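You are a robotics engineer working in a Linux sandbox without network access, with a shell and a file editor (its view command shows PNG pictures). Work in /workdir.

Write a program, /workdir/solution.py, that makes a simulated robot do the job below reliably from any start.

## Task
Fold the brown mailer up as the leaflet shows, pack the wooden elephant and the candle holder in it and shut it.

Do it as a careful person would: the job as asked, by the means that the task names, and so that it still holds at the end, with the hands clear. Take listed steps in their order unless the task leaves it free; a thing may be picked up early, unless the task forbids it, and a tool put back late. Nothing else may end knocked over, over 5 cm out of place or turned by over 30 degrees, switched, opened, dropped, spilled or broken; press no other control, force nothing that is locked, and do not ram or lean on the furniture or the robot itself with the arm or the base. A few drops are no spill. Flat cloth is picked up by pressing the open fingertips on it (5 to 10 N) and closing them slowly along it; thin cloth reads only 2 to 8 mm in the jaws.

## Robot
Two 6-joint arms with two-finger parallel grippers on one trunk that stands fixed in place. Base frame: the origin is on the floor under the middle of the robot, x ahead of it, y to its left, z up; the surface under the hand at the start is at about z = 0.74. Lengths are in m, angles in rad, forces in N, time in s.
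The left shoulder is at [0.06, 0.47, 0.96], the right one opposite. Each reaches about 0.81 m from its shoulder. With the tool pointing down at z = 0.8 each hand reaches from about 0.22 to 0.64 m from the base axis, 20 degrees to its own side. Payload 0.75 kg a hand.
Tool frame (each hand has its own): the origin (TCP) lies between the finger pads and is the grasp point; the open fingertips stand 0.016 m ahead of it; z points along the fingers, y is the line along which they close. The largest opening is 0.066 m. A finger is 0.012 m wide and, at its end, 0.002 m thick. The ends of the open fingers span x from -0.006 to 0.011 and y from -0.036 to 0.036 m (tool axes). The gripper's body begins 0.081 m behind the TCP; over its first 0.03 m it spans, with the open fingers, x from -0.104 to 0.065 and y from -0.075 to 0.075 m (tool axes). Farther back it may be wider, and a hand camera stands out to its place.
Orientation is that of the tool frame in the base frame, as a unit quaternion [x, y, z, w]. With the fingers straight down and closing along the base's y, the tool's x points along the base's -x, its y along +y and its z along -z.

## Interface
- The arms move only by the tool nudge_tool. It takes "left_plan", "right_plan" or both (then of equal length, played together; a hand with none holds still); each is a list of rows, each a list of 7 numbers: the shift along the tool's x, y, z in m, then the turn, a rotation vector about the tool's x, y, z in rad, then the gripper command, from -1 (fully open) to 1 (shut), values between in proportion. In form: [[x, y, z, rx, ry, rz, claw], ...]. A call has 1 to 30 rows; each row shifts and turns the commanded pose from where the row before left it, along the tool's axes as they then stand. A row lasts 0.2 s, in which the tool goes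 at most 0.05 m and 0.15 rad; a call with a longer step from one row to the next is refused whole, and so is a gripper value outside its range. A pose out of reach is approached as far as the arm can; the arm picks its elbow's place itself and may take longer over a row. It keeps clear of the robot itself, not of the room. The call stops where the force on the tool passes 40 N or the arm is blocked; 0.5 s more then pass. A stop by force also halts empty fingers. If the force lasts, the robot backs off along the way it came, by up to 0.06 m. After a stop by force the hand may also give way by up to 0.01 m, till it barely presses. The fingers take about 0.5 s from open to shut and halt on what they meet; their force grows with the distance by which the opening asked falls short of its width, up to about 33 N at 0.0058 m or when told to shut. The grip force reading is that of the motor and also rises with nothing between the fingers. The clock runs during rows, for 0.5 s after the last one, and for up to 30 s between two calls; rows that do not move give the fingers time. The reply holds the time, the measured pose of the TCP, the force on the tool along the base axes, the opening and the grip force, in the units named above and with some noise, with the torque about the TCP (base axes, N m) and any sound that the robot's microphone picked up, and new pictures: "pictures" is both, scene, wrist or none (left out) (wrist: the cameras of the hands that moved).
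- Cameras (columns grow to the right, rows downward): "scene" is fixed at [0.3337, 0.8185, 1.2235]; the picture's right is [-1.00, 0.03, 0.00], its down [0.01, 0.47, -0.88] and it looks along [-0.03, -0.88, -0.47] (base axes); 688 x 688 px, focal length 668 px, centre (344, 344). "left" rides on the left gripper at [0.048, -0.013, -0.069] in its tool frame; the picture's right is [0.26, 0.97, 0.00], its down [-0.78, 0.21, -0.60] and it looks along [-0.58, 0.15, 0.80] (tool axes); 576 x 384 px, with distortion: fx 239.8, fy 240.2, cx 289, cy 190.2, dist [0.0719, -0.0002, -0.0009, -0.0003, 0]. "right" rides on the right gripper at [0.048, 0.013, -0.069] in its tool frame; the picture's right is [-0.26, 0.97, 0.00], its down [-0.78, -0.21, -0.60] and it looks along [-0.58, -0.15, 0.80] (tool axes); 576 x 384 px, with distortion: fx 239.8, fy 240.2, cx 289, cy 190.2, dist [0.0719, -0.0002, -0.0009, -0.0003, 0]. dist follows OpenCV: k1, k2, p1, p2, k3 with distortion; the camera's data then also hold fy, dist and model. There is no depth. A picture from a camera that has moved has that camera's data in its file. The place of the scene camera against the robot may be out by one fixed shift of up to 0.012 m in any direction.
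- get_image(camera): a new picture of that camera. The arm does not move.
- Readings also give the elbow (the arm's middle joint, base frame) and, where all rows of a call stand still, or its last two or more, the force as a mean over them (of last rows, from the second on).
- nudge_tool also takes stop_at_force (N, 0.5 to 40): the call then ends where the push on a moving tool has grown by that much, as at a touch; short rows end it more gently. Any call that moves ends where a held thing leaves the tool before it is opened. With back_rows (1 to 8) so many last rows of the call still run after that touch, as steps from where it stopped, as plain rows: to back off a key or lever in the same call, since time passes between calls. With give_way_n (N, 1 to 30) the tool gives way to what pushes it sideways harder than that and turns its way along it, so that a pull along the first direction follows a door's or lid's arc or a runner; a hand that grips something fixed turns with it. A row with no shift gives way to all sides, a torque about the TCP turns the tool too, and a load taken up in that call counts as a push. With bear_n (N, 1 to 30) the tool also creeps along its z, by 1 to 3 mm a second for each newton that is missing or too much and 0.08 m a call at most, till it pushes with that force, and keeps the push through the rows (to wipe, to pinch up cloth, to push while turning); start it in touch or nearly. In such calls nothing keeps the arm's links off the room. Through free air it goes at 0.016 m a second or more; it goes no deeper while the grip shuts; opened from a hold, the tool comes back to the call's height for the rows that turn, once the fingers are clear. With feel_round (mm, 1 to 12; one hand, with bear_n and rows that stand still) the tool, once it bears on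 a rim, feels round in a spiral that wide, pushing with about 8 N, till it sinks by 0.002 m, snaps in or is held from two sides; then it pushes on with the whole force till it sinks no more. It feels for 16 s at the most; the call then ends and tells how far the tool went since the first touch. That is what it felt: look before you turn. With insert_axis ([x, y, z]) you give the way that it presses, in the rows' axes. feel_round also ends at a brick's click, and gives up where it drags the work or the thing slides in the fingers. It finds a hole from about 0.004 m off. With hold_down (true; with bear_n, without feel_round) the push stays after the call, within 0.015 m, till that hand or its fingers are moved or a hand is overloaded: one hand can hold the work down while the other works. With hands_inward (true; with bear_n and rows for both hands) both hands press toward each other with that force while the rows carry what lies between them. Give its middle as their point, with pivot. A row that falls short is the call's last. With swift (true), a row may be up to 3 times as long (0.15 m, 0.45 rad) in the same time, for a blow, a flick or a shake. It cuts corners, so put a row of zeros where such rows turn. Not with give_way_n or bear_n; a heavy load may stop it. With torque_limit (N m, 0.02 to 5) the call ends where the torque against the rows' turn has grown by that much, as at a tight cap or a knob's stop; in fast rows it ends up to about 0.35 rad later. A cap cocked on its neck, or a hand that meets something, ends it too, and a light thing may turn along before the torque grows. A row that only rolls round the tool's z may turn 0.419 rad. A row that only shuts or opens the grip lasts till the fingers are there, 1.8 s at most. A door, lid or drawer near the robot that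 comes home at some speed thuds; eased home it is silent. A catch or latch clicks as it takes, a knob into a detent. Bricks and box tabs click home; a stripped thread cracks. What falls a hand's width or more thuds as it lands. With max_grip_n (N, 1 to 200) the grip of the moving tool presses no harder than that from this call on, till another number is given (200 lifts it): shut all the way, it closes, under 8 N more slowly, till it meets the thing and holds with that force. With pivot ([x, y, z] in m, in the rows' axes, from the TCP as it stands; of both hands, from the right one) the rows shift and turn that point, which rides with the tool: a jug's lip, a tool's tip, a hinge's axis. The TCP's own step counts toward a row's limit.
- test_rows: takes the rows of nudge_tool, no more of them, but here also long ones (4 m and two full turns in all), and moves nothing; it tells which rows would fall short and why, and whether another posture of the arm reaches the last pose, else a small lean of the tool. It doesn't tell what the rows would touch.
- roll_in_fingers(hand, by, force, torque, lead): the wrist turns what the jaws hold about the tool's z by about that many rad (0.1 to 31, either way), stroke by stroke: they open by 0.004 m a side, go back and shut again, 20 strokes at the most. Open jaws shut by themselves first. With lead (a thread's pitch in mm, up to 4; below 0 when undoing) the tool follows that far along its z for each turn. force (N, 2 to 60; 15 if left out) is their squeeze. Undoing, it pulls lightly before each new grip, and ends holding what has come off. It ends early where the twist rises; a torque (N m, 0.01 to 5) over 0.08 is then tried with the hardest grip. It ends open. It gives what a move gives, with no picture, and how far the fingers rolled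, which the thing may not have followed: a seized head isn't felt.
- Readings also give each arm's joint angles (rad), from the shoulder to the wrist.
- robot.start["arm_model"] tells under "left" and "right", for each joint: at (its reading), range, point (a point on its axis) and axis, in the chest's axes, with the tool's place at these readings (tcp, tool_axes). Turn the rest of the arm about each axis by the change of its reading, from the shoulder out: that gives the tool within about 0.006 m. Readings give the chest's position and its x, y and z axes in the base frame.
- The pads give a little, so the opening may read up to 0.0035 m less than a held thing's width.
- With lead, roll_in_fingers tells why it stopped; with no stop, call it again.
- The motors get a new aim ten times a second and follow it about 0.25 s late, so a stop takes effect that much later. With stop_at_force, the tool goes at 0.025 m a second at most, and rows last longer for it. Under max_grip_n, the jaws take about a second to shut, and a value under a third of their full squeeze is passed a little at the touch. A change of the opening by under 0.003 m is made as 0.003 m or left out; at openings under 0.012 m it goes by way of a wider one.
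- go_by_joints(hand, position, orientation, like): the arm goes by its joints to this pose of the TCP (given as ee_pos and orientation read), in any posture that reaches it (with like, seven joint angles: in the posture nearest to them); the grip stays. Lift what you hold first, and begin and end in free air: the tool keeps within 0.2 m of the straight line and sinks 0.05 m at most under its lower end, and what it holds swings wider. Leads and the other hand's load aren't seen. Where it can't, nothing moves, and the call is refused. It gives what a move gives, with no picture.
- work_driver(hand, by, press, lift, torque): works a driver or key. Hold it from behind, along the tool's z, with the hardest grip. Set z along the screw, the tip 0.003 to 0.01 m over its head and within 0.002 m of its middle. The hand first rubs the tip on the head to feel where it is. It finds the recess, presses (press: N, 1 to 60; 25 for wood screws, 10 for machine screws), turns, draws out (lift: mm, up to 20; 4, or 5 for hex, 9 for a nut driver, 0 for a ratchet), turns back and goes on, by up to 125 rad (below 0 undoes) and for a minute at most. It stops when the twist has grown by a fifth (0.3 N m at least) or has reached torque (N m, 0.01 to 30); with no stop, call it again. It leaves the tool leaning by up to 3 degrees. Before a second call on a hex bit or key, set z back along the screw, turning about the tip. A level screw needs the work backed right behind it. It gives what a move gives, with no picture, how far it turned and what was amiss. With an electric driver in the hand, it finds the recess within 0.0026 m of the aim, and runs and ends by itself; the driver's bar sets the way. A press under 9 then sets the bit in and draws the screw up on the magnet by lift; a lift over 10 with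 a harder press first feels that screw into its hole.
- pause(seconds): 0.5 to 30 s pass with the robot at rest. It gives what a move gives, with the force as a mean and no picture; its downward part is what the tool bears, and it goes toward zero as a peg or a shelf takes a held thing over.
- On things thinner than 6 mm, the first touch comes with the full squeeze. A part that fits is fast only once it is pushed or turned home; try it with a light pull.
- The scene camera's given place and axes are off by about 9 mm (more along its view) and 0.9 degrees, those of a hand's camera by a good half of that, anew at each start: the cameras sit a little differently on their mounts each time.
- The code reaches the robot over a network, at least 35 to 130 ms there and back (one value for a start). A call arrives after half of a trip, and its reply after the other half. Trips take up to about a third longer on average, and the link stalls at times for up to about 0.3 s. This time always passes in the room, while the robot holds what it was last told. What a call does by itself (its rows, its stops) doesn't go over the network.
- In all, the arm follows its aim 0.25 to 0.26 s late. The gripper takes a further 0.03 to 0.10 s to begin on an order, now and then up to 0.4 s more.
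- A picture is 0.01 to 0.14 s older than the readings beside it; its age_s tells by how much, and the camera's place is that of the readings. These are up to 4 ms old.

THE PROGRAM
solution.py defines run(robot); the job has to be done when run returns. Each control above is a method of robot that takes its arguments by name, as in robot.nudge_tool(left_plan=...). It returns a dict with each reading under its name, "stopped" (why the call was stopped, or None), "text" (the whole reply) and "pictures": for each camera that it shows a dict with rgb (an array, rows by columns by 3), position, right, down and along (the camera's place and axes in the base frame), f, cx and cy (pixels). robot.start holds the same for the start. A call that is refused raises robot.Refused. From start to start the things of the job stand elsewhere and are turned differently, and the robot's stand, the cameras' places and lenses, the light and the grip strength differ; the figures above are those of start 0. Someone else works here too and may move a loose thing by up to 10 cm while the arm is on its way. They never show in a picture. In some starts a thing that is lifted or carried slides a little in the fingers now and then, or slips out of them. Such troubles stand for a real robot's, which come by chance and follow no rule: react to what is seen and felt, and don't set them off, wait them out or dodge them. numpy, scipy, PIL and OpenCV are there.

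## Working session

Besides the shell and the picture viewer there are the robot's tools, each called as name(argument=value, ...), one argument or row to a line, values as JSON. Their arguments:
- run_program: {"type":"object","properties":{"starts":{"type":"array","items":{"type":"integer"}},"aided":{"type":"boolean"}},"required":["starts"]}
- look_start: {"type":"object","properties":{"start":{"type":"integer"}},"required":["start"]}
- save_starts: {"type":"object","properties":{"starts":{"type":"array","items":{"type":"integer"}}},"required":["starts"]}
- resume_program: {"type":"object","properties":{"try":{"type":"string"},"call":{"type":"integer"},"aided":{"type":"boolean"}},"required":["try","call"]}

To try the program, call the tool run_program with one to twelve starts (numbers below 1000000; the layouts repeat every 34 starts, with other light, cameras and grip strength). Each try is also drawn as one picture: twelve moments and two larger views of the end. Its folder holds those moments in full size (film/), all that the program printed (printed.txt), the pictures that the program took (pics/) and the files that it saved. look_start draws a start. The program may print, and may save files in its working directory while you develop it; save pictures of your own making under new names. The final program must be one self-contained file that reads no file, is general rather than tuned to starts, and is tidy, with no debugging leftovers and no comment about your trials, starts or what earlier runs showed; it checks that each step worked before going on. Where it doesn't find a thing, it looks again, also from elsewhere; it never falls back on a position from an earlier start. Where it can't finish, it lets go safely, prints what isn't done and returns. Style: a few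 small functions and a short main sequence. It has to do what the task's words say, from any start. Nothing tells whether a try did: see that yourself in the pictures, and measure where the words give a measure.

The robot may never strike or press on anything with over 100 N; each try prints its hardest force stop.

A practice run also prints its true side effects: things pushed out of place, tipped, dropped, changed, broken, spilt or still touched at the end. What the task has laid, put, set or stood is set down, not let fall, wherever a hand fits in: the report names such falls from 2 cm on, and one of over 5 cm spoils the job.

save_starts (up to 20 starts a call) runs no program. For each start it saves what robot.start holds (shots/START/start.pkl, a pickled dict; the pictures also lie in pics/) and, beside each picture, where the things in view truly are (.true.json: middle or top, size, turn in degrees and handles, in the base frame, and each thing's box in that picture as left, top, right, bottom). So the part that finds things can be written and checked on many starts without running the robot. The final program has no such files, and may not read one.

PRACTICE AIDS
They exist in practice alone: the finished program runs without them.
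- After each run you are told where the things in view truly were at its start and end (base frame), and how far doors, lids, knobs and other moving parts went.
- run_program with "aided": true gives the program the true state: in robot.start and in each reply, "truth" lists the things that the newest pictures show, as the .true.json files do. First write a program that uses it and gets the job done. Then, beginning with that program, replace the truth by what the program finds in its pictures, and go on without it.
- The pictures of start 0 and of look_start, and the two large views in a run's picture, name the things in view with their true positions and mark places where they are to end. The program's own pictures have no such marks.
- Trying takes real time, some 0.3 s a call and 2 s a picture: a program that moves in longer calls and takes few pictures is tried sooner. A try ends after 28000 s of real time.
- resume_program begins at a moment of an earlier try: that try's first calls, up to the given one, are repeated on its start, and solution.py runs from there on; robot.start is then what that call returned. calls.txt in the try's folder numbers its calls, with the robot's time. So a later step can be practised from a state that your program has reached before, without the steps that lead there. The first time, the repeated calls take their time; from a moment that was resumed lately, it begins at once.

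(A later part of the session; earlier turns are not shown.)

```bash
cd /workdir; ls; wc -l src/*.py; cat dev/mk.sh; cat src/a_rig.py
```

```text
dev
pics
runs
shots
solution.py
src
src_070
src_071
src_077
src_084
start0
tab.py
  378 src/a_rig.py
   53 src/b_model.py
  345 src/c_vision.py
  656 src/d_steps.py
 1432 total
#!/bin/bash
# mk.sh [run call] : builds solution.py with dev hooks (dev/extra.py names the extra hook files); with run/call resumes dev/e4.py main
cd /workdir; cat src/a_rig.py src/b_model.py src/c_vision.py src/d_steps.py dev/hook.py $(cat dev/extra.txt) > solution.py
if [ -n "$1" ]; then python - >> solution.py <<P
import pickle,glob,base64
L=pickle.load(open(sorted(glob.glob('runs/$1*'))[0]+'/log.pkl','rb'));print('STATE=%r'%base64.b64encode([r for r in L if r['n']==$2][-1]['state']).decode())
P
cat dev/e4.py >> solution.py; else echo STATE=None >> solution.py; fi
"""Fold the mailer, pack the elephant and the candle holder, and shut it.

Places on the mailer are in its own frame, in mm: the origin lies under the middle of its floor, u points to the
lid, v to the left, w up. Hinge angles are in degrees from flat. A side is 1 (left) or -1 (right); every move is
written for the left hand and mirrored for the right.
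"""
import re
from collections import namedtuple
from contextlib import contextmanager, suppress
from copy import copy
from statistics import median_low

import cv2
import numpy as np
from scipy.ndimage import map_coordinates
from scipy.spatial import ConvexHull
from scipy.spatial.transform import Rotation

LEFT, RIGHT = 1, -1
NAME = {LEFT: 'left', RIGHT: 'right'}
TABLE = 0.74
UP = np.array([0, 0, 1.])
OPEN = 66
rad = np.radians


class Blocked(Exception):
    """A move was stopped, or lies out of reach."""


class Unfinished(Exception):
    """A step of the job has failed for good."""


# ---------------------------------------------------------------- geometry

def cos(degrees):
    return np.cos(rad(degrees))


def sin(degrees):
    return np.sin(rad(degrees))


def ry(a):
    c, s = np.cos(a), np.sin(a)
    return np.array([[c, 0, s], [0, 1, 0], [-s, 0, c]])


def rz(a):
    c, s = np.cos(a), np.sin(a)
    return np.array([[c, -s, 0], [s, c, 0], [0, 0, 1]])


def turn_by(vector):
    return cv2.Rodrigues(np.asarray(vector, float))[0]


def turn_of(R):
    return Rotation.from_matrix(R).as_rotvec()


def wrap(a):
    return (a + np.pi) % (2 * np.pi) - np.pi


def lean(heading, tilt, roll=0):
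    """The tool pointing down, its tip swung by tilt toward the heading; at roll 0 the jaws close across that."""
    return rz(rad(heading)) @ ry(np.pi - rad(tilt)) @ rz(rad(roll))


# ---------------------------------------------------------------- the arms

UPPER_ARM, ELBOW_BEND, FOREARM, HAND = 0.30585, 0.196, 0.3, 0.2
JOINT_RANGE = np.array([[-3.054, 3.054], [-1.815, 1.221], [0.035, 3.106],
                        [-3.054, 3.054], [-1.832, 2.199], [-3.054, 3.054]])
JOINT_STIFFNESS = np.array([100, 265, 265, 40, 70, 25.])
PARKED = np.array([0.55, -0.3, 1.95])

Way = namedtuple('Way', 'p R gap push')  # tool place (m), tool axes, opening (mm), force to exert (N)


def shoulder(side):
    return np.array([0.06, 0.47 * side, 0.96])


def chain(side, q):
    """Tool place, tool axes, and a point and an axis of each joint."""
    turret = rz(-side * q[0])
    elbow = shoulder(side) + turret @ ry(q[1] + ELBOW_BEND) @ UP * UPPER_ARM
    forearm = turret @ ry(q[1] + q[2])
    wrist = elbow + forearm @ UP * FOREARM
    fork = forearm @ rz(-side * q[3])
    R = fork @ ry(q[4]) @ rz(-side * q[5])
    points = [shoulder(side), shoulder(side), elbow, elbow, wrist, wrist]
    axes = [-side * UP, turret[:, 1], turret[:, 1], -side * forearm[:, 2], fork[:, 1], -side * R[:, 2]]
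    return wrist + R @ UP * HAND, R, np.array(points), np.array(axes)


def tool_pose(side, q):
    return chain(side, q)[:2]


def true_pose(side, q, seat):
    """The tool's pose on an arm whose shoulder is shifted and turned by seat."""
    (p, R), Q = tool_pose(side, q), turn_by(seat[3:])
    return shoulder(side) + seat[:3] + Q @ (p - shoulder(side)), Q @ R


def jacobian(side, q):
    p, _, points, axes = chain(side, q)
    return np.c_[np.cross(axes, p - points), axes].T


def postures(side, p, R):
    """Both sets of joint angles for a tool pose: the wrist bent one way, and the other."""
    w = p - R[:, 2] * HAND - shoulder(side)
    c = (w @ w - UPPER_ARM ** 2 - FOREARM ** 2) / (2 * UPPER_ARM * FOREARM)
    if abs(c) > 1:
        raise Blocked('out of reach')
    bend, heading = np.arccos(c), np.arctan2(w[1], w[0])
    upper = np.arctan2(np.hypot(w[0], w[1]), w[2]) - np.arctan2(FOREARM * np.sin(bend), UPPER_ARM + FOREARM * c)
    arm = [-side * heading, upper - ELBOW_BEND, bend + ELBOW_BEND]
    M = (rz(heading) @ ry(upper + bend)).T @ R
    a, b = -side * np.arctan2(M[1, 2], M[0, 2]), -side * np.arctan2(M[2, 1], -M[2, 0])
    pitch = np.arccos(np.clip(M[2, 2], -1, 1))
    return np.r_[arm, a, pitch, b], np.r_[arm, wrap(a + np.pi), -pitch, wrap(b + np.pi)]


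def follow(side, p, R, start):
    """Joint angles for a pose, near those given; the lean gives a little where the wrist is stretched straight."""
    exact = min(postures(side, p, R), key=lambda q: np.abs(q - start).sum())
    if abs(exact[4]) > 0.3 and abs(exact[3] - start[3]) < 0.6:
        return exact
    q, weight = np.r_[exact[:3], start[3:]], np.array([50, 50, 50, 1, 1, 1.])
    for _ in range(25):
        at, axes = tool_pose(side, q)
        J = jacobian(side, q) * weight[:, None]
        A, b = J.T @ J + 1e-3 * np.eye(6), J.T @ (np.r_[p - at, turn_of(R @ axes.T)] * weight)
        stay = max(0, 0.3 - abs(q[4])) ** 2
        A[3, 3] += stay
        b[3] += stay * (start[3] - q[3])
        change = np.linalg.solve(A, b)
        size = np.abs(change).max()
        if size < 1e-5:
            break
        q = q + change * min(1, 0.4 / size)
    return q


def posture(side, p, R, bend):
    """Joint angles for a pose, with the wrist bent as asked (1, -1) or else as little turned as can be."""
    both = postures(side, p, R)
    if bend:
        return both[bend < 0]
    q = min(both, key=lambda q: abs(q[3]) + 0.7 * abs(q[5]))
    if abs(q[4]) > 0.3:
        return q
    return follow(side, p, R, np.r_[q[:3], 0, q[4] * np.cos(q[3]), wrap(q[3] + q[5])])


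def joint_lead(q):
    """How far each joint's command has to lead it, against weight and friction, running down and running up."""
    _, R, _, axes = chain(RIGHT, q)
    hang = np.cross(UP, R[:, 2])
    fore = 3.7 * np.sin(q[1] + q[2])
    upper = 5.2 * np.sin(q[1] + ELBOW_BEND) + fore
    sag = np.array([0, 3.7 * upper, 1.8 * fore, 5.5 * hang @ axes[3], 5 * hang @ axes[4], 0])
    rub = np.array([2.8, 3 * abs(upper), 2.4 * abs(fore), 3.2, 3.5, 3.2])
    return (-sag - rub) / 1000, (rub - sag) / 1000


class Arm:
    """Where one arm is meant to be, and the commands that bring its soft joints there."""

    def __init__(self, side, reply):
        self.side, self.name = side, NAME[side]
        self.offset = np.zeros(6)  # true joint angles less the read ones
        self.seat = np.zeros(6)    # shift and turn of the shoulder on the trunk
        self.mount = np.zeros(6)   # shift and turn of the camera on the hand
        self.tints = []            # the table's redness in each picture of that camera
        self.gap = OPEN
        self.settle(reply)

    def read_pose(self, reply):
        return np.array(reply[self.name + '_ee_pos']), Rotation.from_quat(reply[self.name + '_orientation']).as_matrix()

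    def read_joints(self, reply):
        return follow(self.side, *self.read_pose(reply), np.delete(reply[self.name + '_joint angles'], 2))

    def rebase(self, reply):
        """After a stop, the robot counts its rows from the pose that it reads."""
        q = self.read_joints(reply)
        self.told = self.read_pose(reply)
        p, R = tool_pose(self.side, q + np.mean(joint_lead(q), 0))
        self.bias = p - self.told[0], R @ self.told[1].T

    def settle(self, reply):
        """Take the arm's present place for its aim."""
        self.rebase(reply)
        self.q = self.read_joints(reply) + self.offset
        self.lead = np.mean(joint_lead(self.q), 0)
        self.way = self.here()

    def here(self):
        return Way(*true_pose(self.side, self.q, self.seat), self.gap, np.zeros(3))

    def unseated(self, p, R):
        """A true pose as the arm would have it if its shoulder sat where it should."""
        Q = turn_by(-self.seat[3:])
        return shoulder(self.side) + Q @ (p - self.seat[:3] - shoulder(self.side)), Q @ R

    def posture(self, way, bend):
        return posture(self.side, *self.unseated(way.p, way.R), bend)

    def errors(self):
        return np.r_[self.offset, self.seat, self.mount]

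    def recalibrate(self, errors):
        self.q = self.q + errors[:6] - self.offset
        self.offset, self.seat, self.mount = errors.reshape(3, 6)
        self.way = self.here()

    def command(self, q, push):
        """The joint command that brings the arm on to q and makes it push."""
        low, high = joint_lead(q)
        run = q - self.q
        self.lead = self.lead + np.clip(np.where(run > 0, high, low) - self.lead, -8 * abs(run), 8 * abs(run))
        self.q = q
        return q - self.offset + self.lead + jacobian(self.side, q)[:3].T @ push / JOINT_STIFFNESS

    def aim(self):
        return (*tool_pose(self.side, self.command(self.q, self.way.push)), self.gap)

    def rows_needed(self, way, step, turn):
        far, round_ = np.linalg.norm(way.p - self.way.p), np.linalg.norm(turn_of(self.way.R.T @ way.R))
        return int(np.ceil(max(1, far * 1000 / step, round_ / turn) - 1e-6))

    def aims(self, way, count):
        """The commanded poses along a straight line to the way."""
        old, aims = self.way, []
        turn = turn_of(old.R.T @ way.R)
        for t in np.arange(1, count + 1) / count:
            q = follow(self.side, *self.unseated(old.p + t * (way.p - old.p), old.R @ turn_by(t * turn)), self.q)
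            beyond = q - np.clip(q, *(JOINT_RANGE + [0.025, -0.025]).T + self.offset)
            if np.any(np.abs(beyond) > [0, 0, 0, 0, 0, 0.15]):  # the tool may do with a little less roll
                raise Blocked(f'a joint of the {self.name} arm is at its end')
            command = self.command(q - beyond, old.push + t * (way.push - old.push))
            aims.append((*tool_pose(self.side, command), old.gap + t * (way.gap - old.gap)))
        self.way = way
        return aims

    def row(self, p, R, gap):
        at, axes = self.told
        shift, turn = axes.T @ (p - self.bias[0] - at), turn_of(axes.T @ self.bias[1].T @ R)
        share = min(1, 0.0495 / (np.linalg.norm(shift) + 1e-9), 0.149 / (np.linalg.norm(turn) + 1e-9))
        self.told, self.gap = (at + axes @ shift * share, axes @ turn_by(turn * share)), gap
        return [*(shift * share).tolist(), *(turn * share).tolist(), float(np.clip(1 - 2 * gap / OPEN, -1, 1))]


class Rig:
    """Both arms, and what is known of the mailer: its pose (x, y, yaw) and its hinge angles."""

    def __init__(self, robot):
        self.robot, self.reply = robot, robot.start
        self.arm = {side: Arm(side, robot.start) for side in NAME}
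        self.box, self.fold = np.zeros(3), dict.fromkeys(list(PANELS)[1:], 0.)
        self.locked = {}  # the hinges that latched walls hold fast
        self.shots = []   # the newest pictures of it
        self.holder = 0   # the side whose hand holds the front wall
        self.clicks = 0   # clicks heard

    def call(self, tool, **arguments):
        reply = getattr(self.robot, tool)(**arguments)
        self.reply = {**self.reply, **reply}
        self.clicks += sum(line.count('click') for line in re.findall('heard:.*', reply['text']))
        return reply.get('stopped') or ''

    def wait(self, seconds):
        self.call('pause', seconds=seconds)

    def opening(self, side):
        return self.reply[NAME[side] + '_grip_width'] * 1000

    def lag(self, side):
        """How far (mm) the tool has stayed from its aim, along u, v and w."""
        arm = self.arm[side]
        miss = true_pose(side, arm.read_joints(self.reply) + arm.offset, arm.seat)[0] - arm.way.p
        return 1000 * miss @ rz(self.box[2]) * [1, side, 1]

    def way(self, side, at, R, gap=0, finger=0, push=(0, 0, 0), tip=(2, 0, 16)):
        """The way that puts the tool's tip, or that of one finger (1, -1), at a place on the mailer."""
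        mirror = np.diag([1, side, 1])
        frame = rz(self.box[2]) @ mirror
        tcp = np.array(at, float) - R @ (np.array(tip, float) + [0, finger * gap / 2, 0])
        return Way(np.r_[self.box[:2], TABLE] + frame @ tcp / 1000, frame @ R @ mirror, gap, frame @ np.array(push, float))

    def shifted(self, side, way, by, gap=None, push=(0, 0, 0)):
        frame = rz(self.box[2]) @ np.diag([1, side, 1])
        return Way(way.p + frame @ by / 1000, way.R, way.gap if gap is None else gap, frame @ push)

    def go(self, side, *ways, **options):
        self.move({side: ways}, **options)

    def braced(self, side, *ways, **options):
        """Push along the ways while the other hand, which holds the mailer, pushes back."""
        hold = self.arm[-side].way
        back = [hold._replace(push=hold.push * UP - 0.7 * way.push * [1, 1, 0]) for way in ways]
        self.move({side: ways, -side: back}, **options)

    def move(self, ways, step=30, turn=0.1, hold=1, **options):
        """Lead each hand through its ways, at most step (mm) and turn (rad) a row, and rest for hold rows."""
        aims = {side: [] for side in ways}
        arms = {side: copy(arm) for side, arm in self.arm.items()}
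        for targets in zip(*ways.values()):
            count = max(arms[side].rows_needed(way, step, turn) for side, way in zip(ways, targets))
            for side, way in zip(ways, targets):
                aims[side] += arms[side].aims(way, count)
        self.arm = arms
        self.play({side: poses + poses[-1:] * hold for side, poses in aims.items()}, **options)

    def play(self, aims, **options):
        while any(aims.values()):
            left = len(next(iter(aims.values())))
            plans = {NAME[s] + '_plan': [self.arm[s].row(*aim) for aim in poses[:30]] for s, poses in aims.items()}
            why, done = self.call('nudge_tool', **plans, **options), 30
            if 'left the tool' in why:
                row = re.search(r'row (\d+)', why)
                done = int(row.group(1)) - 1 if row else done
                for side, arm in self.arm.items():
                    aims.setdefault(side, [arm.aim()] * left)
                    arm.rebase(self.reply)
            elif why:
                self.halt(why)
            aims = {side: poses[done:] for side, poses in aims.items()}

    def halt(self, why):
        for arm in self.arm.values():
            arm.settle(self.reply)
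        raise Blocked(why)

    def jump(self, side, q, splits=3):
        """Go by the joints, through free air."""
        arm = self.arm[side]
        before = arm.q, arm.lead
        command = arm.command(q, np.zeros(3))
        p, R = tool_pose(side, command)
        try:
            why = self.call('go_by_joints', hand=arm.name, position=p.tolist(), like=np.insert(command, 2, 0).tolist(),
                            orientation=Rotation.from_matrix(R).as_quat().tolist())
        except self.robot.Refused as refusal:
            arm.q, arm.lead = before
            if not splits:
                raise Blocked(str(refusal))
            self.jump(side, (arm.q + q) / 2, splits - 1)
            return self.jump(side, q, splits - 1)
        arm.told, arm.bias = (p, R), (np.zeros(3), np.eye(3))
        arm.way = arm.here()
        if why:
            self.halt(why)

    def park(self, *sides):
        for side in sides:
            if np.abs(self.arm[side].q[:3] - PARKED).max() > 0.06:
                self.jump(side, np.r_[PARKED, self.arm[side].q[3:]])

    def travel(self, side, way, bend=0):
        """Go to a way over the parking place, where the wrist has room to turn."""
        q = self.arm[side].posture(way, bend)
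        self.park(side)
        if np.abs(q[3:] - self.arm[side].q[3:]).max() > 0.3:
            self.jump(side, np.r_[PARKED, q[3:]])
        self.jump(side, q)
        self.grip(side, way.gap, hold=1)

    def grip(self, side, gap, hold=4, **options):
        if gap != self.arm[side].gap or options:
            self.go(side, self.arm[side].way._replace(gap=gap), hold=hold, **options)
```

```bash
cd /workdir; sed -n 1,480p src/d_steps.py
```

```text
# ---------------------------------------------------------------- holding the mailer

def down(force):
    return 0, 0, -force


def bear_down(g, sides, way, force):
    """Bring hands down along way(side, w, force), feel at what height the card stops them, and press on it there."""
    g.move({side: [way(side, w) for w in (50, 20, 10, 5, 2)] + [way(side, 0, 2), way(side, 0, 5)] for side in sides}, hold=3)
    met = {side: g.lag(side)[2] for side in sides}
    if max(met.values()) > 12:
        raise Blocked('something is in the way of the fingers')
    g.move({side: [way(side, met[side] + 6 * (1 - t), force * t) for t in (0.5, 0.7, 0.85, 1)] for side in sides})
    return met


@contextmanager
def pinned(g, side, u, v, R, force, gap=0, slant=0, height=3):
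    """Keep the card pressed to the table with the finger tips, which come in at a slant if need be."""
    def way(_, w, force=0):
        return g.way(side, (u, v + slant * max(0, w - 8) / 77, height + w), R, gap, push=down(force))

    g.travel(side, way(side, 85))
    met = bear_down(g, [side], way, force)[side]
    yield
    g.go(side, *[way(side, w) for w in (met, met + 8, 30, 85)])
    g.park(side)


def drag(g, goal, spots):
    """Press each hand on its spot (u, v and lean), and drag the blank under them to that pose."""
    def way(side, w, force=0):
        u, v, R = spots[side]
        return g.way(side, (u, v, 3 + w), rz(-side * g.box[2]) @ R, push=down(force))

    for side in spots:
        g.travel(side, way(side, 85))
    met = bear_down(g, spots, way, 11)
    start, run, ways = g.box, goal - g.box, {side: [g.arm[side].way] for side in spots}
    count = int(np.ceil(max(np.linalg.norm(run[:2]) / 0.008, abs(run[2]) / 0.05, 1)))
    for t in np.arange(1, count + 1) / count:
        g.box = start + run * t
        for side, steps in ways.items():
            step = way(side, met[side], 11)
            pull = step.p - steps[-1].p
            steps.append(step._replace(push=step.push + 6 * pull / max(0.002, np.linalg.norm(pull))))
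    g.move(ways)
    g.move({side: [way(side, w, 4), way(side, w), way(side, w + 6), way(side, 85)] for side, w in met.items()})
    g.park(*spots)


def back_stage(g):
    """0 while the back wall lies flat, 1 while it leans, 2 once it stands."""
    return np.searchsorted([15, 60], g.fold[BACK])


def draw_out(g):
    """Drag the mailer out from under the robot's platform, with one hand in its middle."""
    u, tilt = ((110, 5), (45, 5), (-5, -8))[back_stage(g)]
    drag(g, g.box + [0.06, 0, 0], {LEFT if g.box[1] > 0 else RIGHT: (u, 0, lean(-180, tilt))})


def slide(g, x):
    """Drag the blank toward x by spots that its walls leave free, as far as these stay clear of the platform."""
    def u_at(side, ahead):
        return (1000 * (ahead - g.box[0]) + v * side * np.sin(g.box[2])) / np.cos(g.box[2])

    least, most, v, tilt = ((40, 100, 118, 14), (35, 35, 120, 14), (-5, 20, 190, 35))[back_stage(g)]
    us = {side: min(np.clip(u_at(side, 0.3), least, most), u_at(side, 0.41)) for side in NAME}
    if any(u < u_at(side, 0.26) for side, u in us.items()):
        return draw_out(g)
    goal = [max(x, 0.275 - min(us.values()) / 1000), 0, 0]
    drag(g, goal, {side: (u, v, lean(-90, tilt)) for side, u in us.items()})


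def lies_at(g, x, slack=1):
    return np.all(np.abs(g.box - [x, 0, 0]) < slack * np.array([0.01, 0.015, 0.08]))


def place(g, x):
    """See to it that the blank lies square at x before the robot."""
    ensure(g, 'slide the blank into place', lambda: lies_at(g, x), lambda: slide(g, x))


def take_front(g, side, v, w, x):
    """Take the front wall in one hand, stand it upright, bring the mailer to x and press it on the table there."""
    def way(w, gap=0, u=-59, force=0):
        return g.way(side, (u, v, w), lean(-90, 8, 180), gap, push=down(force))

    let_go(g)
    slope, reach = np.clip(g.fold[FRONT], 35, 90), w - 6
    gap, u, back = (26, -59, 25) if slope > 80 else (OPEN, -59 - (61 + reach) / 2 * cos(slope), 0)
    ensure(g, 'draw the mailer out', lambda: way(w, gap, u).p[0] - gap / 2000 > 0.205, lambda: draw_out(g))
    g.travel(side, way(110, gap, u - back))
    if slope > 80:
        g.go(side, way(70, gap, u), way(w, gap, u))
        g.go(side, way(w, 0, -60), step=5, hold=5)
    else:  # a leaning wall comes square in the jaws if they lift it a little and then shut softly
        g.go(side, way(70, gap, u), way(reach * sin(slope), gap, u))
        g.go(side, way(reach * sin(slope), (61 - reach) * cos(slope) + 7, u), hold=3)
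        g.go(side, way(w, 14, -72), step=3, hold=2)
        g.go(side, way(w + 4, 14, -72), step=3)
        g.grip(side, 0, hold=7, max_grip_n=9)
        g.grip(side, 0, hold=3, max_grip_n=200)
    g.holder, g.fold[FRONT] = side, 90
    if not 1 < g.opening(side) < 8:
        raise Blocked('the front wall is not in the fingers')
    g.box = np.array([x, 0, 0])
    g.go(side, way(w + 4 * (slope < 80)), way(w), way(w - 4), way(w - 8), step=10, turn=0.05, hold=2)
    met = w - 8 + g.lag(side)[2]  # the wall may have crept between the fingers
    g.go(side, way(met + 2, force=6), way(met, force=9))
    look(g, {FRONT: 88})


def hold_front(g, side, v=60, w=30, x=0.385):
    """See to it that this hand holds the front wall square in its jaws, with the mailer at x."""
    for _ in range(3):
        if g.holder == side and lies_at(g, x, 3) and g.opening(side) < 3.3:
            return
        if side * g.box[2] > 0.2:  # this wrist does not turn so far
            take_front(g, -side, v, w, x)
        take_front(g, side, v, w, x)


def let_go(g):
    side = g.holder
    if side:
        held, latched = g.arm[side].way, bool(g.locked)
        gap, back = (23, 0) if latched else (OPEN, -13)
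        ways = [((0, 0, 0), 0), ((back / 2, 0, 0), min(gap, 33)), ((back, 0, 0), gap), ((back, 0, 0), gap),
                ((back, 0, 0), gap), ((back, 0, 50), gap), ((-25, 0, 90), gap)]
        g.go(side, *[g.shifted(side, held, by, gap) for by, gap in ways])
        g.park(side)
        g.holder = 0
        look(g, {FRONT: 90 if latched else 53})


def centre(g, x, slack):
    """Free both hands, with the mailer standing near x before the robot."""
    let_go(g)
    if not lies_at(g, x, slack):
        hold_front(g, LEFT if g.box[2] < 0 else RIGHT, 28, 25, x)
        let_go(g)


def withdraw(g):
    """Bring both hands out of whatever they are in, the working one first."""
    for side in sorted(NAME, key=lambda s: s == g.holder):
        if np.abs(g.arm[side].q[:3] - PARKED).max() > 0.06:
            way = g.arm[side].way._replace(push=np.zeros(3))
            opened = way._replace(gap=min(OPEN, max(way.gap, g.opening(side)) + 10))
            clear = opened._replace(p=way.p - 0.08 * way.R[:, 2])
            for ways in ((way, opened, opened, opened), (clear,), (clear._replace(p=clear.p + 0.04 * UP),)):
                with suppress(Blocked):
                    g.go(side, *ways, step=15, max_grip_n=200)
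            with suppress(Blocked):
                g.park(side)
    g.holder = 0


# ---------------------------------------------------------------- front and back walls

def prise(g, u, hinge, width, top, force):
    """Lift a flat flap on the left by its edge, with the pad of one finger, till it stays a little raised."""
    def way(r, w, push=(0, 0, 0)):
        return g.way(LEFT, (u, hinge + r, w), lean(-90, 8, -90), OPEN, 1, push)

    def arc(a):
        r = width - np.interp(a, [15, 50], [1, 3])
        along, across = np.array([0, cos(a), sin(a)]), np.array([0, -sin(a), cos(a)])
        return way(r * cos(a), r * sin(a), 1.5 * min(a / 25, 1) * across - force * np.interp(a, [20, 45], [1, 0.7]) * along)

    g.travel(LEFT, way(width + 15, 70))
    g.braced(LEFT, *[way(width + 10, w) for w in (20, 8, 0)], way(width + 6, -1, down(2)), way(width + 2, -1, down(2)),
             *[way(width - 1, -1, (0, -f, -3)) for f in (2, force / 2, force)])
    g.braced(LEFT, *map(arc, np.r_[np.arange(0, 24, 1.5), np.linspace(25, top, (top - 22) // 3)]))
    g.braced(LEFT, way(width + 12, width * sin(top)), way(width + 15, 80))
    g.park(LEFT)


def prise_wing(g):
    place(g, 0.255)
    with pinned(g, RIGHT, 185, 50, lean(-90, 35), 18):
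        prise(g, 190, 82, 51, 45, 8.5)


def prise_ear(g):
    place(g, 0.378)
    with pinned(g, RIGHT, -18, 16, lean(-99, 11, 82), 17, slant=20):
        prise(g, -88, 90, 54, 50, 7)


def under_lid(g, angle, v, tilt, lift=0, gap=OPEN):
    """The left hand astride the lid's edge, one finger behind it, with the back wall at that angle."""
    Q = ry(-rad(angle))
    return g.way(LEFT, [59, 0, 0] + Q @ [121, v, lift], Q @ lean(-90, tilt, -90), gap, 1)


def raise_back(g):
    """Slip a finger under the raised wing and the lid, and swing the back wall up by them."""
    def arc(v, *angles):
        return [under_lid(g, a, v, np.interp(a, [0, 10, 30, 50, 90], [60, 68, 88, 100, 110])) for a in angles]

    if g.fold[BACK] < 8:
        ensure_fold(g, 'lift a wing', lambda: prise_wing(g), 12, {part(LEFT, WING): 20})
    place(g, 0.255)
    with pinned(g, RIGHT, -28, 40, lean(-180, 2), 17):
        g.travel(LEFT, under_lid(g, 0, 160, 60, 80), -1)
        entry = (160, 50), (152, 12), (148, 4), (135, 3), (105, 3)
        g.go(LEFT, *[under_lid(g, 0, v, 60, w) for v, w in entry], under_lid(g, 1, 92, 60, 1), step=12)
        g.go(LEFT, *arc(92, 3, 6, 10, 15, 20, 30, 40, 48, 35, 20, 12), *arc(70, 12, *range(20, 91, 10), 97))
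        g.wait(5)
        g.go(LEFT, *arc(70, 85, 70, 55, 45), under_lid(g, 45, 210, 95))
        g.park(LEFT)


def crease_back(g):
    """Bend the back wall far over, so that it springs back to upright."""
    def way(a, v=66, off=4):
        r, heading, tilt, roll = (np.interp(a, [45, 90, 150], x) for x in
                                  ((115, 95, 58), (-105, -128, -130), (80, 80, 45), (-22, 0, -35)))
        return g.way(LEFT, on_panel({BACK: a}, BACK, (59 + r, v, -off)), lean(heading, tilt, roll))

    place(g, 0.315)
    start = g.fold[BACK]
    with pinned(g, RIGHT, -10, 155, lean(-90, 42), 19, OPEN):
        g.travel(LEFT, way(start, 190, 20), -1)
        g.go(LEFT, way(start, 66, 20), *map(way, np.arange(170, start, -10)[::-1]))
        g.wait(6)
        g.go(LEFT, *map(way, range(150, 74, -15)), way(75, 190))
        g.park(LEFT)


def raise_front(g):
    """Lift the front wall a little by its raised ear, then get a finger under it and swing it up."""
    def by_ear(a, v, w, gap=44):
        Q = ry(rad(a))
        return g.way(LEFT, [-59, 0, 1.5] + Q @ [-38, v, w], Q @ lean(-90, 47, -90) @ ry(rad(-0.3 * a)), gap, 1)

    def under(a, v=78, lift=0):
        R = lean(*(np.interp(a, [10, 60], x) for x in ((-90, -63), (57, 60), (-90, -71))))
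        return g.way(LEFT, (-59 - 46 * cos(a) - 6 * sin(a), v, 1 + 46 * sin(a) + lift), R, OPEN, 1)

    if g.fold[FRONT] < 12:
        ensure_fold(g, 'lift an ear', lambda: prise_ear(g), 12, {part(LEFT, FRONT_EAR): 22})
    place(g, 0.378)
    with pinned(g, RIGHT, -18, 16, lean(-99, 11, 82), 17, slant=20):
        g.travel(LEFT, by_ear(0, 170, 70), -1)
        if g.fold[FRONT] < 12:
            g.go(LEFT, by_ear(0, 165, 12), by_ear(0, 155, 3), by_ear(0, 125, 3), by_ear(0, 110, 5), step=12)
            g.go(LEFT, *[by_ear(0, 101, 9, gap) for gap in (44, 36, 28, 20, 12, 4, 0)], hold=3)
            g.go(LEFT, *[by_ear(a, 101, 9, 0) for a in range(4, 41, 4)])
            g.wait(2)
            g.go(LEFT, *[by_ear(a, 101, 9, 0) for a in (35, 28, 22)], by_ear(20, 103, 6, 20), by_ear(20, 150, 35, 30))
        g.go(LEFT, under(0, 165, 20), under(0, 150, 7), under(0, 105, 6), under(0, 90, 5), under(0, 78, 5), step=12)
        g.go(LEFT, *map(under, (10, 18, *range(25, 106, 10))))
        g.wait(4)
        g.go(LEFT, *map(under, (90, 70, 55, 45)), under(45, 170, 30))
        g.park(LEFT)


# ---------------------------------------------------------------- ears and side walls

def fold_ear(g, side, kind):
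    """Bend an ear far in with the shut fingers, so that it springs back to square."""
    hold_front(g, -side)
    if kind == BACK_EAR:
        wall, u, bend, top, sweep, give = BACK, 87, -1, 165, (-45, 158), 15
        stance = (-112, -60), (45, 55), (150, 91)
    else:
        wall, u, bend, top, sweep, give = FRONT, -81, 1, 148, (-18, 158), 0
        stance = (-68, -103), (50, 51), (-27, -119)
    ear = part(LEFT, kind)

    def way(a, r=38):
        fold = {wall: g.fold[wall] - np.interp(a, [95, 150], [0, give]), ear: a}
        return g.way(side, on_panel(fold, ear, (u, 90 + r, -4)), lean(*(np.interp(a, sweep, x) for x in stance)))

    start = np.clip(g.fold[part(side, kind)], -26, 0) - 19
    g.travel(side, g.shifted(side, way(start, 80), (0, 0, 60)), bend)
    g.go(side, way(start, 50), way(start), *map(way, np.r_[0:101:10, np.linspace(110, top, 5)]))
    g.wait(5)
    g.go(side, *map(way, (140, 120, 100, 85, 70)), g.shifted(side, way(70), (0, 70, 60)))
    g.park(side)


def square_back(g):
    """Push the back wall upright again, and pinch the raised wing flat."""
    def way(a, v=72, lift=0, gap=OPEN):
        return under_lid(g, a, v, np.interp(a, [50, 90], [90, 112]), lift, gap)

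    hold_front(g, RIGHT)
    start = g.fold[BACK]
    g.travel(LEFT, way(start, 190, -10), -1)
    g.go(LEFT, way(start, 72, -10), *map(way, np.linspace(start + 5, 96, 3)))
    g.go(LEFT, *[way(96, 86, -2, gap) for gap in (66, 50, 35, 20, 8, 0)], hold=8)
    g.go(LEFT, way(92, 86, -2, 20), way(88, 86, -2, 50), way(84, 86, -6), under_lid(g, 84, 210, 92, -30))
    g.park(LEFT)


def beside(g, side, v, w, tilt, gap=OPEN, swing=0, u=-10, push=(0, 0, 0)):
    """The outer finger's tip at (v, w), the jaws across the side wall and swung aside from the lid."""
    return g.way(side, (u, v, w), lean(-90, tilt, -90) @ ry(-rad(swing)), gap, 1, push)


def raise_side(g, side):
    """Lift the mailer to get a finger under the side strip, swing that up, and crease it at the wall's top."""
    def up(a):
        return beside(g, side, 93.3 + 102 * cos(a) + 2 * sin(a), 1 + 102 * sin(a), np.interp(a, [0, 50], [57, 70]))

    def over(a):
        return beside(g, side, 94 - 38 * sin(a), 66 + 38 * cos(a), np.interp(a, [0, 115], [70, 40]),
                      swing=np.interp(a, [40, 110], [0, 20]))

    hold_front(g, -side)
    held = g.arm[-side].way
    g.travel(side, beside(g, side, 250, 60, 57))
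    g.go(-side, g.shifted(-side, held, (0, 0, 22)))
    g.go(side, *[beside(g, side, v, w, 57) for v, w in ((245, 14), (235, 6), (215, 5), (195, 5))], step=12)
    g.go(-side, g.shifted(-side, held, (0, 0, 0)), held, step=8)
    g.go(side, *map(up, (4, 8, 12, 20, 30, 45, 60, 70, 80, 90)))
    g.go(side, *map(over, (30, 50, 70, 85, 100)), step=8)
    g.wait(4)
    g.go(side, *[beside(g, side, *at) for at in ((70, 100, 60), (120, 110, 65), (185, 80, 70), (215, 90, 70))])
    g.park(side)


def roll_side(g, side):
    """Roll the inner wall over the ears between both fingers, pinch it home and draw its tabs into their slots."""
    def jaws(outer, inner, u=7, swing=28, push=(0, 0, 0)):
        dv, dw = np.subtract(inner, outer)
        return beside(g, side, *outer, np.degrees(np.arctan2(dw, -dv)), min(OPEN, np.hypot(dv, dw)), swing, u, push)

    def on_ridge(w, force=0):
        return g.way(side, (0, 90, w), lean(-90, 68, -90), push=down(force), tip=(2, 9.5, -3))

    roll = (((97, 40), (75, 96)), ((97, 40), (60, 90)), ((97, 38), (50, 72)), ((97, 30), (43, 52)),
            ((96, 18), (44, 32)), ((96, 11), (52, 18)), ((96, 8), (60, 10)))
    hold_front(g, -side)
    g.travel(side, beside(g, side, 215, 90, 70))
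    g.go(side, jaws((185, 40), (163, 96), -10, 0), jaws((160, 40), (138, 96), -10, 0))
    g.go(side, *[jaws(*tips, np.interp(i, [3, 6], [-10, 7]), np.interp(i, [1.4, 4.2], [0, 28]))
                 for i, tips in enumerate(roll)], step=10, turn=0.06)
    g.go(side, *[jaws((96, 10), (v, 10), push=(0, (v - 60) * 0.3, 0)) for v in (68, 74, 80)], step=5)
    pinch = jaws((95, 10), (84, 10))._replace(gap=0)
    g.go(side, pinch, hold=5)
    g.go(side, pinch, hold=5, max_grip_n=7)
    g.go(side, *[g.shifted(side, pinch, (0, 0, -d), push=down(2 * d)) for d in (1, 2, 3, 4)], hold=3)
    g.go(side, pinch._replace(gap=23), hold=4)
    g.go(side, g.shifted(side, pinch, (-35, 0, 72), 23), on_ridge(95), on_ridge(72), max_grip_n=200)
    g.go(side, on_ridge(65, 5), on_ridge(65, 10), on_ridge(65, 15), on_ridge(65, 18), hold=2)
    g.go(side, on_ridge(65), on_ridge(110))
    g.park(side)


# ---------------------------------------------------------------- the things to pack

def over_spot(spot, w, heading, gap, tilt=-10, force=0):
    """The finger tips w over a place on the table, the jaws across the heading."""
    R = lean(heading, tilt)
    return Way(np.r_[spot, TABLE + w / 1000] - R @ [0.002, 0, 0.016], R, gap, -force * UP)


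def lower(g, side, *ways):
    g.go(side, *ways)
    if np.linalg.norm(g.lag(side)) > 7:
        raise Blocked('something is in the way')


def drag_thing(g, side, spot, goal, heading, tilt):
    def way(at, w, force=0):
        return over_spot(at, w, heading * side, 10, tilt, force)

    g.travel(side, way(spot, 130))
    lower(g, side, way(spot, 40), way(spot, 24))
    g.go(side, way(spot, 14, 2), way(spot, 14, 4), way(goal, 14, 4), step=7)
    g.go(side, way(goal, 22), way(goal, 130))
    g.park(side)


def make_room(g, side, spot):
    """Drag the thing out under the finger tips if the platform or the box leaves the hand no room; gives its place."""
    goal = spot
    if spot[0] < 0.25:
        goal = np.array([0.3, spot[1]])
        drag_thing(g, side, spot, goal, -155, 8)
    elif g.locked and abs(spot[1]) < 0.27:
        goal = np.array([spot[0], 0.32 * side])
        drag_thing(g, side, spot, goal, -180, -10)
    return goal


def pick(g, thing, spot, axis):
    """Look at the thing from just above until it lies as last seen, and grip it; gives the hand, place and heading."""
    def along(near):
        return near + long * ((axis - near + 90) % 180 - 90)

    side, long = LEFT if spot[1] > 0 else RIGHT, thing.size[0] > thing.size[1]
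    spot, heading = make_room(g, side, spot), along(-40 * side)
    g.travel(side, over_spot(spot, 90, heading, OPEN))
    for _ in range(5):
        heading = along(heading)
        g.go(side, over_spot(spot, 90, heading, OPEN), hold=2)
        seen = sight(shoot(g, side), thing)
        if seen is None or seen[0][0] < 0.24:
            raise Blocked(f'the {thing.name} is no longer there')
        moved, (spot, axis) = np.linalg.norm(seen[0] - spot), seen
        if moved < 0.004 and (not long or abs(sin(axis - heading)) < 0.12):
            break
    lower(g, side, *[over_spot(spot, w, heading, OPEN) for w in (30, 20, 14, 9, 4)])
    g.grip(side, 0, hold=5, max_grip_n=15)
    if not thing.grip[0] < g.opening(side) < thing.grip[1]:
        raise Blocked(f'the {thing.name} is not in the fingers')
    return side, spot, heading


def set_down(g, side, spot, heading):
    g.go(side, over_spot(spot, 12, heading, 0), over_spot(spot, 4, heading, 0), step=15)
    g.grip(side, OPEN, max_grip_n=200)
    g.go(side, over_spot(spot, 90, heading, OPEN))
    g.park(side)


def set_aside(g, thing, seen):
    """Carry the thing, just off the table, out of the way of the folding."""
    side, spot, heading = pick(g, thing, *seen)
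    g.go(side, over_spot(spot, 12, heading, 0))
    set_down(g, side, np.array([0.33, 0.45 * side]), heading)


def pack(g, thing):
    """Carry the thing, low as long as may be, to its place in the mailer; take it back if that is not free."""
    def way(u, w, gap=0, v=None):
        return g.way(side, (u, v or side * thing.berth, w), lean(-180, -10), gap)

    centre(g, 0.385, 2)
    seen = search(g, thing)
    if is_inside(g, seen[0]):
        return
    side, spot, heading = pick(g, thing, *seen)
    loose, square = g.opening(side) + 8, np.degrees(g.box[2]) - 180 * side
    clear = g.way(side, (-25, 300, 0), np.eye(3)).p[:2]  # the hand has turned before it comes nearer than this
    path = [over_spot(spot + (clear - spot) * t, 25, heading + (square - heading) * t, 0) for t in np.linspace(0, 1, 4)]
    path += [way(-25, 30, v=220), way(-25, 85, v=170)]
    g.go(side, *path)
    if g.opening(side) < 10:
        raise Blocked(f'the {thing.name} has slipped out')
    try:
        lower(g, side, way(-10, 85), way(-5, 70), way(-3, 48))
        lower(g, side, way(0, 20), way(0, 13), way(0, 7))
    except Blocked:
        g.go(side, way(-10, 85), *path[::-1])
        set_down(g, side, spot, heading)
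        raise
    g.grip(side, loose, max_grip_n=200)
    g.go(side, way(-8, 60, loose), way(-25, 120, loose))
    g.park(side)


# ---------------------------------------------------------------- the lid

def fold_wing(g, side):
    """Push a wing in, low down where the lid does not give, and nip it against the lid."""
    def jaws(u, v, gap, push=(0, 0, 0)):
        return g.way(side, (u, v, 95), lean(-90, 78), gap, -1, push)

    def arc(a):
        u, force = 59 - 28 * sin(a) + 2.5 * cos(a), np.interp(a, [0, 20, 80, 110], [0, 4, 3, 0])
        return jaws(u, 82 + 28 * cos(a) + 2.5 * sin(a), np.interp(a, [30, 70], [0, 1]) * max(0, 72 - u),
                    (-force * cos(a), -force * sin(a), 0))

    hold_front(g, -side, 28, 25, 0.36)
    g.travel(side, jaws(78, 180, 0), -1)
    g.go(side, arc(-35), arc(0))
    g.braced(side, *map(arc, (10, 20, *range(30, 121, 15))), jaws(34, 54, 38), step=6)
    g.go(side, jaws(47, 54, 14), step=3, hold=3)
    g.wait(5)
    g.go(side, jaws(34, 56, 36), jaws(32, 90, 38), jaws(32, 160, 38))
```

```bash
cd /workdir; sed -n 480,660p src/d_steps.py; cat src/b_model.py
```

```text
    g.go(side, jaws(34, 56, 36), jaws(32, 90, 38), jaws(32, 160, 38))
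    g.park(side)


def fold_tuck(g):
    """Pinch the tuck flap and bend it. It is left short of square, so that it will press on the front wall."""
    def way(a, gap=0, back=0):
        Q, t = folded({BACK: 90, LID: g.fold[LID], TUCK: a})[TUCK]
        along = -np.array([cos(55), sin(55), 0])
        R = np.column_stack([np.cross(-UP, along), -UP, along])
        return g.way(LEFT, Q @ ([248.6, 45, 0] - along * back) + t, Q @ R, gap)

    hold_front(g, RIGHT, 28, 25, 0.36)
    start = g.fold[TUCK]
    g.travel(LEFT, way(start, 43, 70), -1)
    g.go(LEFT, way(start, 43, 20), way(start, 43))
    g.grip(LEFT, 0)
    g.go(LEFT, *map(way, np.linspace(start, 115, 10)[1:]))
    g.wait(2)
    g.go(LEFT, way(105), way(90), way(70), way(66, 26), way(66, 26), way(66, 26, 70))
    g.park(LEFT)


def reopen(g):
    """Swing a lid that has missed back up, from under its tuck flap."""
    def way(a, v=55, off=5):
        return g.way(LEFT, on_panel({**g.fold, LID: a}, TUCK, (260, v, off)), lean(-90, 75))

    start = g.fold[LID]
    with pinned(g, RIGHT, -20, 90, lean(-90, 55), 8, height=63):
        g.travel(LEFT, way(start, 170, 12), -1)
        g.go(LEFT, way(start, 55, 12), *map(way, np.linspace(start, -28, 9)))
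        g.wait(5)
        g.go(LEFT, way(-10), way(10), way(25), way(25, 170))
        g.park(LEFT)
    look(g, {LID: 10, TUCK: 55})


def shut(g):
    """Bring the lid down with one finger while the other holds the tuck flap in, then press it home."""
    def on_lid(lid, back, tilt, gap, force=0, shift=(0, 0, 0)):
        at = on_panel({BACK: 90, LID: lid}, LID, (234.6 - back, 22, -1.5)) + shift
        return g.way(LEFT, at, ry(-rad(tilt)) @ lean(-90, 30), gap, 1, down(force), (8.5, 0, 16))

    def astride(lid, tuck, back, ahead, force=5, spare=0, off=0):
        fold = {BACK: 90, LID: lid, TUCK: tuck}
        span = on_panel(fold, LID, (234.6 - back, 0, -1.5)) - on_panel(fold, TUCK, (234.6 + ahead, 0, -1.5))
        tilt, gap = np.degrees(np.arctan2(span[2], span[0])), np.linalg.norm(span)
        shift = span / gap * spare / 2 + ([0, 0.6, 0] - ry(-rad(tilt)) @ lean(-90, 30)[:, 2]) * off
        return on_lid(lid, back, tilt, min(OPEN, gap + spare), force, shift)

    if g.fold[LID] < 30:
        centre(g, 0.36, 0.7)
    let_go(g)
    if g.fold[LID] > 30 and g.fold[LID] + g.fold[TUCK] < 155:
        reopen(g)
    start = g.fold[LID]
    if start < 55:
        path = [(15, 103, 32, 42), (30, 115, 42, 40), (45, 126, 44, 37), (55, 128, 44, 35, 4)]
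        first = (start, 90, np.interp(start, [0, 30], [24, 42]), 42)
        g.travel(LEFT, astride(*first, 0, 16, 65), 1)
        g.go(LEFT, astride(*first, 0, 16, 40), astride(*first, 3, 16), astride(*first, 3))
        g.go(LEFT, *[astride(*at) for at in path if at[0] > start], step=8)
        g.go(LEFT, astride(64, 127, 44, 35, 4), astride(68, 122, 44, 28, 4), astride(72, 113, 44, 22, 4), step=4)
        g.go(LEFT, on_lid(74, 44, 11, 52, 4), on_lid(76, 44, 10, OPEN, 5), step=2)
    else:
        g.travel(LEFT, on_lid(start, 44, 10, OPEN, shift=70 * UP), 1)
        g.go(LEFT, on_lid(start, 44, 10, OPEN))
    g.go(LEFT, on_lid(82, 44, 10, OPEN, 8), on_lid(90, 44, 10, OPEN, 10), step=8)
    g.wait(6)
    g.go(LEFT, on_lid(90, 44, 10, OPEN), on_lid(90, 44, 10, OPEN, shift=70 * UP))
    g.park(LEFT)
    g.wait(3)


# ---------------------------------------------------------------- the job

def ensure(g, what, done, action, expected=None):
    """Do the action, and look whether the hinges have moved as expected, until it has worked."""
    for _ in range(5):
        if done():
            return
        try:
            action()
        except Blocked as trouble:
            print(f'{what}: {trouble}')
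            withdraw(g)
        look(g, expected)
    if not done():
        raise Unfinished(what)


def ensure_fold(g, what, action, least, expected):
    hinge = next(iter(expected))
    ensure(g, what, lambda: g.fold[hinge] >= least, action, expected)


def clear_table(g):
    def aside():
        seen[:] = search(g, thing)
        return abs(seen[0][1]) > 0.39

    seen = []
    for thing in THINGS:
        ensure(g, f'set the {thing.name} aside', aside, lambda: set_aside(g, thing, seen))


def raise_front_and_back(g):
    ensure_fold(g, 'raise the back wall', lambda: raise_back(g), 35, {BACK: 47, part(LEFT, WING): 20})
    ensure_fold(g, 'crease the back wall', lambda: crease_back(g), 78,
                {BACK: 88, part(LEFT, BACK_EAR): -22, part(RIGHT, BACK_EAR): -22})
    ensure_fold(g, 'raise the front wall', lambda: raise_front(g), 42, {FRONT: 53, part(LEFT, FRONT_EAR): 25})


def turn_ear_in(g, side, kind):
    ear = part(side, kind)
    ensure_fold(g, f'fold the {ear} in', lambda: fold_ear(g, side, kind), 78, {ear: 92, BACK: 70})


def fold_ears(g):
    for side in RIGHT, LEFT:
        for kind in BACK_EAR, FRONT_EAR:
            turn_ear_in(g, side, kind)
    ensure_fold(g, 'stand the back wall upright', lambda: square_back(g), 84, {BACK: 88, part(LEFT, WING): 0})


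def fold_side(g, side):
    """A side wall is done once it has been pressed home, both its tabs have clicked and it stays upright."""
    def lift():
        hold_front(g, -side)
        if g.fold[outer] < 15:  # an ear that has sprung out again would hold the wall down
            fit_expected(g, g.box, g.fold, {part(side, FRONT_EAR): 85})
            turn_ear_in(g, side, FRONT_EAR)
        raise_side(g, side)

    def latch():
        nonlocal pressed
        roll_side(g, side)
        pressed = True

    outer, top, inner = (part(side, kind) for kind in (OUTER, TOP, INNER))
    clicks, pressed = g.clicks, False
    ensure_fold(g, f'raise the {outer}', lift, 35, {outer: 50, top: 55})
    ensure(g, f'latch the {inner}', lambda: pressed and g.clicks >= clicks + 2 and g.fold[outer] > 70,
           latch, {outer: 90, top: 87, inner: 93})
    g.locked.update({FRONT: 89.5, BACK: 89.5, outer: 89.5, top: 88, inner: 92,
                     part(side, FRONT_EAR): 90, part(side, BACK_EAR): 90})
    g.fold.update(g.locked)


def fold_sides(g):
    for side in NAME:
        fold_side(g, side)


def pack_things(g):
    for thing in THINGS:
        g.shots = []
        ensure(g, f'pack the {thing.name}', lambda: is_packed(g, thing), lambda: pack(g, thing))


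def close_lid(g):
    ensure_fold(g, 'fold the right wing', lambda: fold_wing(g, RIGHT), 82, {part(RIGHT, WING): 90})
    ensure_fold(g, 'fold the tuck flap', lambda: fold_tuck(g), 50, {TUCK: 62, LID: 0})
    ensure_fold(g, 'fold the left wing', lambda: fold_wing(g, LEFT), 82, {part(LEFT, WING): 90})
    ensure_fold(g, 'shut the lid', lambda: shut(g), 82, {LID: 90, TUCK: 88})


def run(robot):
    g = Rig(robot)
    try:
        for stage in survey, clear_table, raise_front_and_back, fold_ears, fold_sides, pack_things, close_lid:
            stage(g)
        print('The mailer is folded, packed and shut.')
    except (Unfinished, Blocked, robot.Refused) as trouble:
        withdraw(g)
        print(f'Not done: {trouble}, and all that follows it.')


# ---------------------------------------------------------------- the mailer's shape

Panel = namedtuple('Panel', 'parent hinge out outline')  # a point of its hinge, and the direction away from that
FRONT, BACK, LID, TUCK = 'front wall', 'back wall', 'lid', 'tuck flap'
FRONT_EAR, BACK_EAR, OUTER, TOP, INNER, WING = 'front ear', 'back ear', 'outer wall', 'wall top', 'inner wall', 'lid wing'


def part(side, kind):
    return f'{NAME[side]} {kind}'


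def cut_blank():
    """The panels of the flat blank, each after the one that it hangs on; outlines run clockwise."""
    def whole(half):
        return np.array(half + [(u, -v) for u, v in half[::-1]], float)

    panels = {'floor': Panel(None, None, None, whole([(-59, 93.3), (59, 93.3)])),
              FRONT: Panel('floor', (-59, 0), (-1, 0), whole([(-111, 0), (-113, 7), (-120, 11), (-120, 90), (-59, 90)])),
              BACK: Panel('floor', (59, 0), (1, 0), whole([(59, 90), (120, 90)])),
              LID: Panel(BACK, (120, 0), (1, 0), whole([(120, 82), (234.6, 82)])),
              TUCK: Panel(LID, (234.6, 0), (1, 0), whole([(234.6, 77), (266, 77), (281.5, 72.5), (288, 62), (290, 52)]))}
    ear = [(62, 90), (62, 144), (101, 144), (116, 120), (118.5, 90)]
    wing = [(122.5, 82), (122.5, 86), (128.5, 100), (141, 114), (156, 126), (170, 133), (210, 133), (228, 82)]
    for side in NAME:
        for kind, parent, outline in (
                (FRONT_EAR, FRONT, [(-u, v) for u, v in ear[::-1]]), (BACK_EAR, BACK, ear), (WING, LID, wing),
                (OUTER, 'floor', [(-60, 93.3), (-60, 154.3), (60, 154.3), (60, 93.3)]),
                (TOP, part(side, OUTER), [(-58, 154.3), (-58, 161.1), (58, 161.1), (58, 154.3)]),
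                (INNER, part(side, TOP), [(-57, 161.1), (-53, 220.5), (53, 220.5), (57, 161.1)])):
            outline = np.array(outline[::side], float) * [1, side]
            panels[part(side, kind)] = Panel(parent, (0, outline[0, 1]), (0, side), outline)
    return panels


PANELS = cut_blank()


def folded(fold):
    """For each panel, the turn and shift that take it from the flat blank's middle plane to its place."""
    places = {'floor': (np.eye(3), 1.5 * UP)}
    for name, panel in list(PANELS.items())[1:]:
        R, t = places[panel.parent]
        hinge = np.array([*panel.hinge, 0.])
        Q = turn_by(np.array([panel.out[1], -panel.out[0], 0]) * rad(fold.get(name, 0)))
        places[name] = R @ Q, t + R @ (hinge - Q @ hinge)
    return places


def on_panel(fold, name, point):
    R, t = folded(fold)[name]
    return R @ point + t
```

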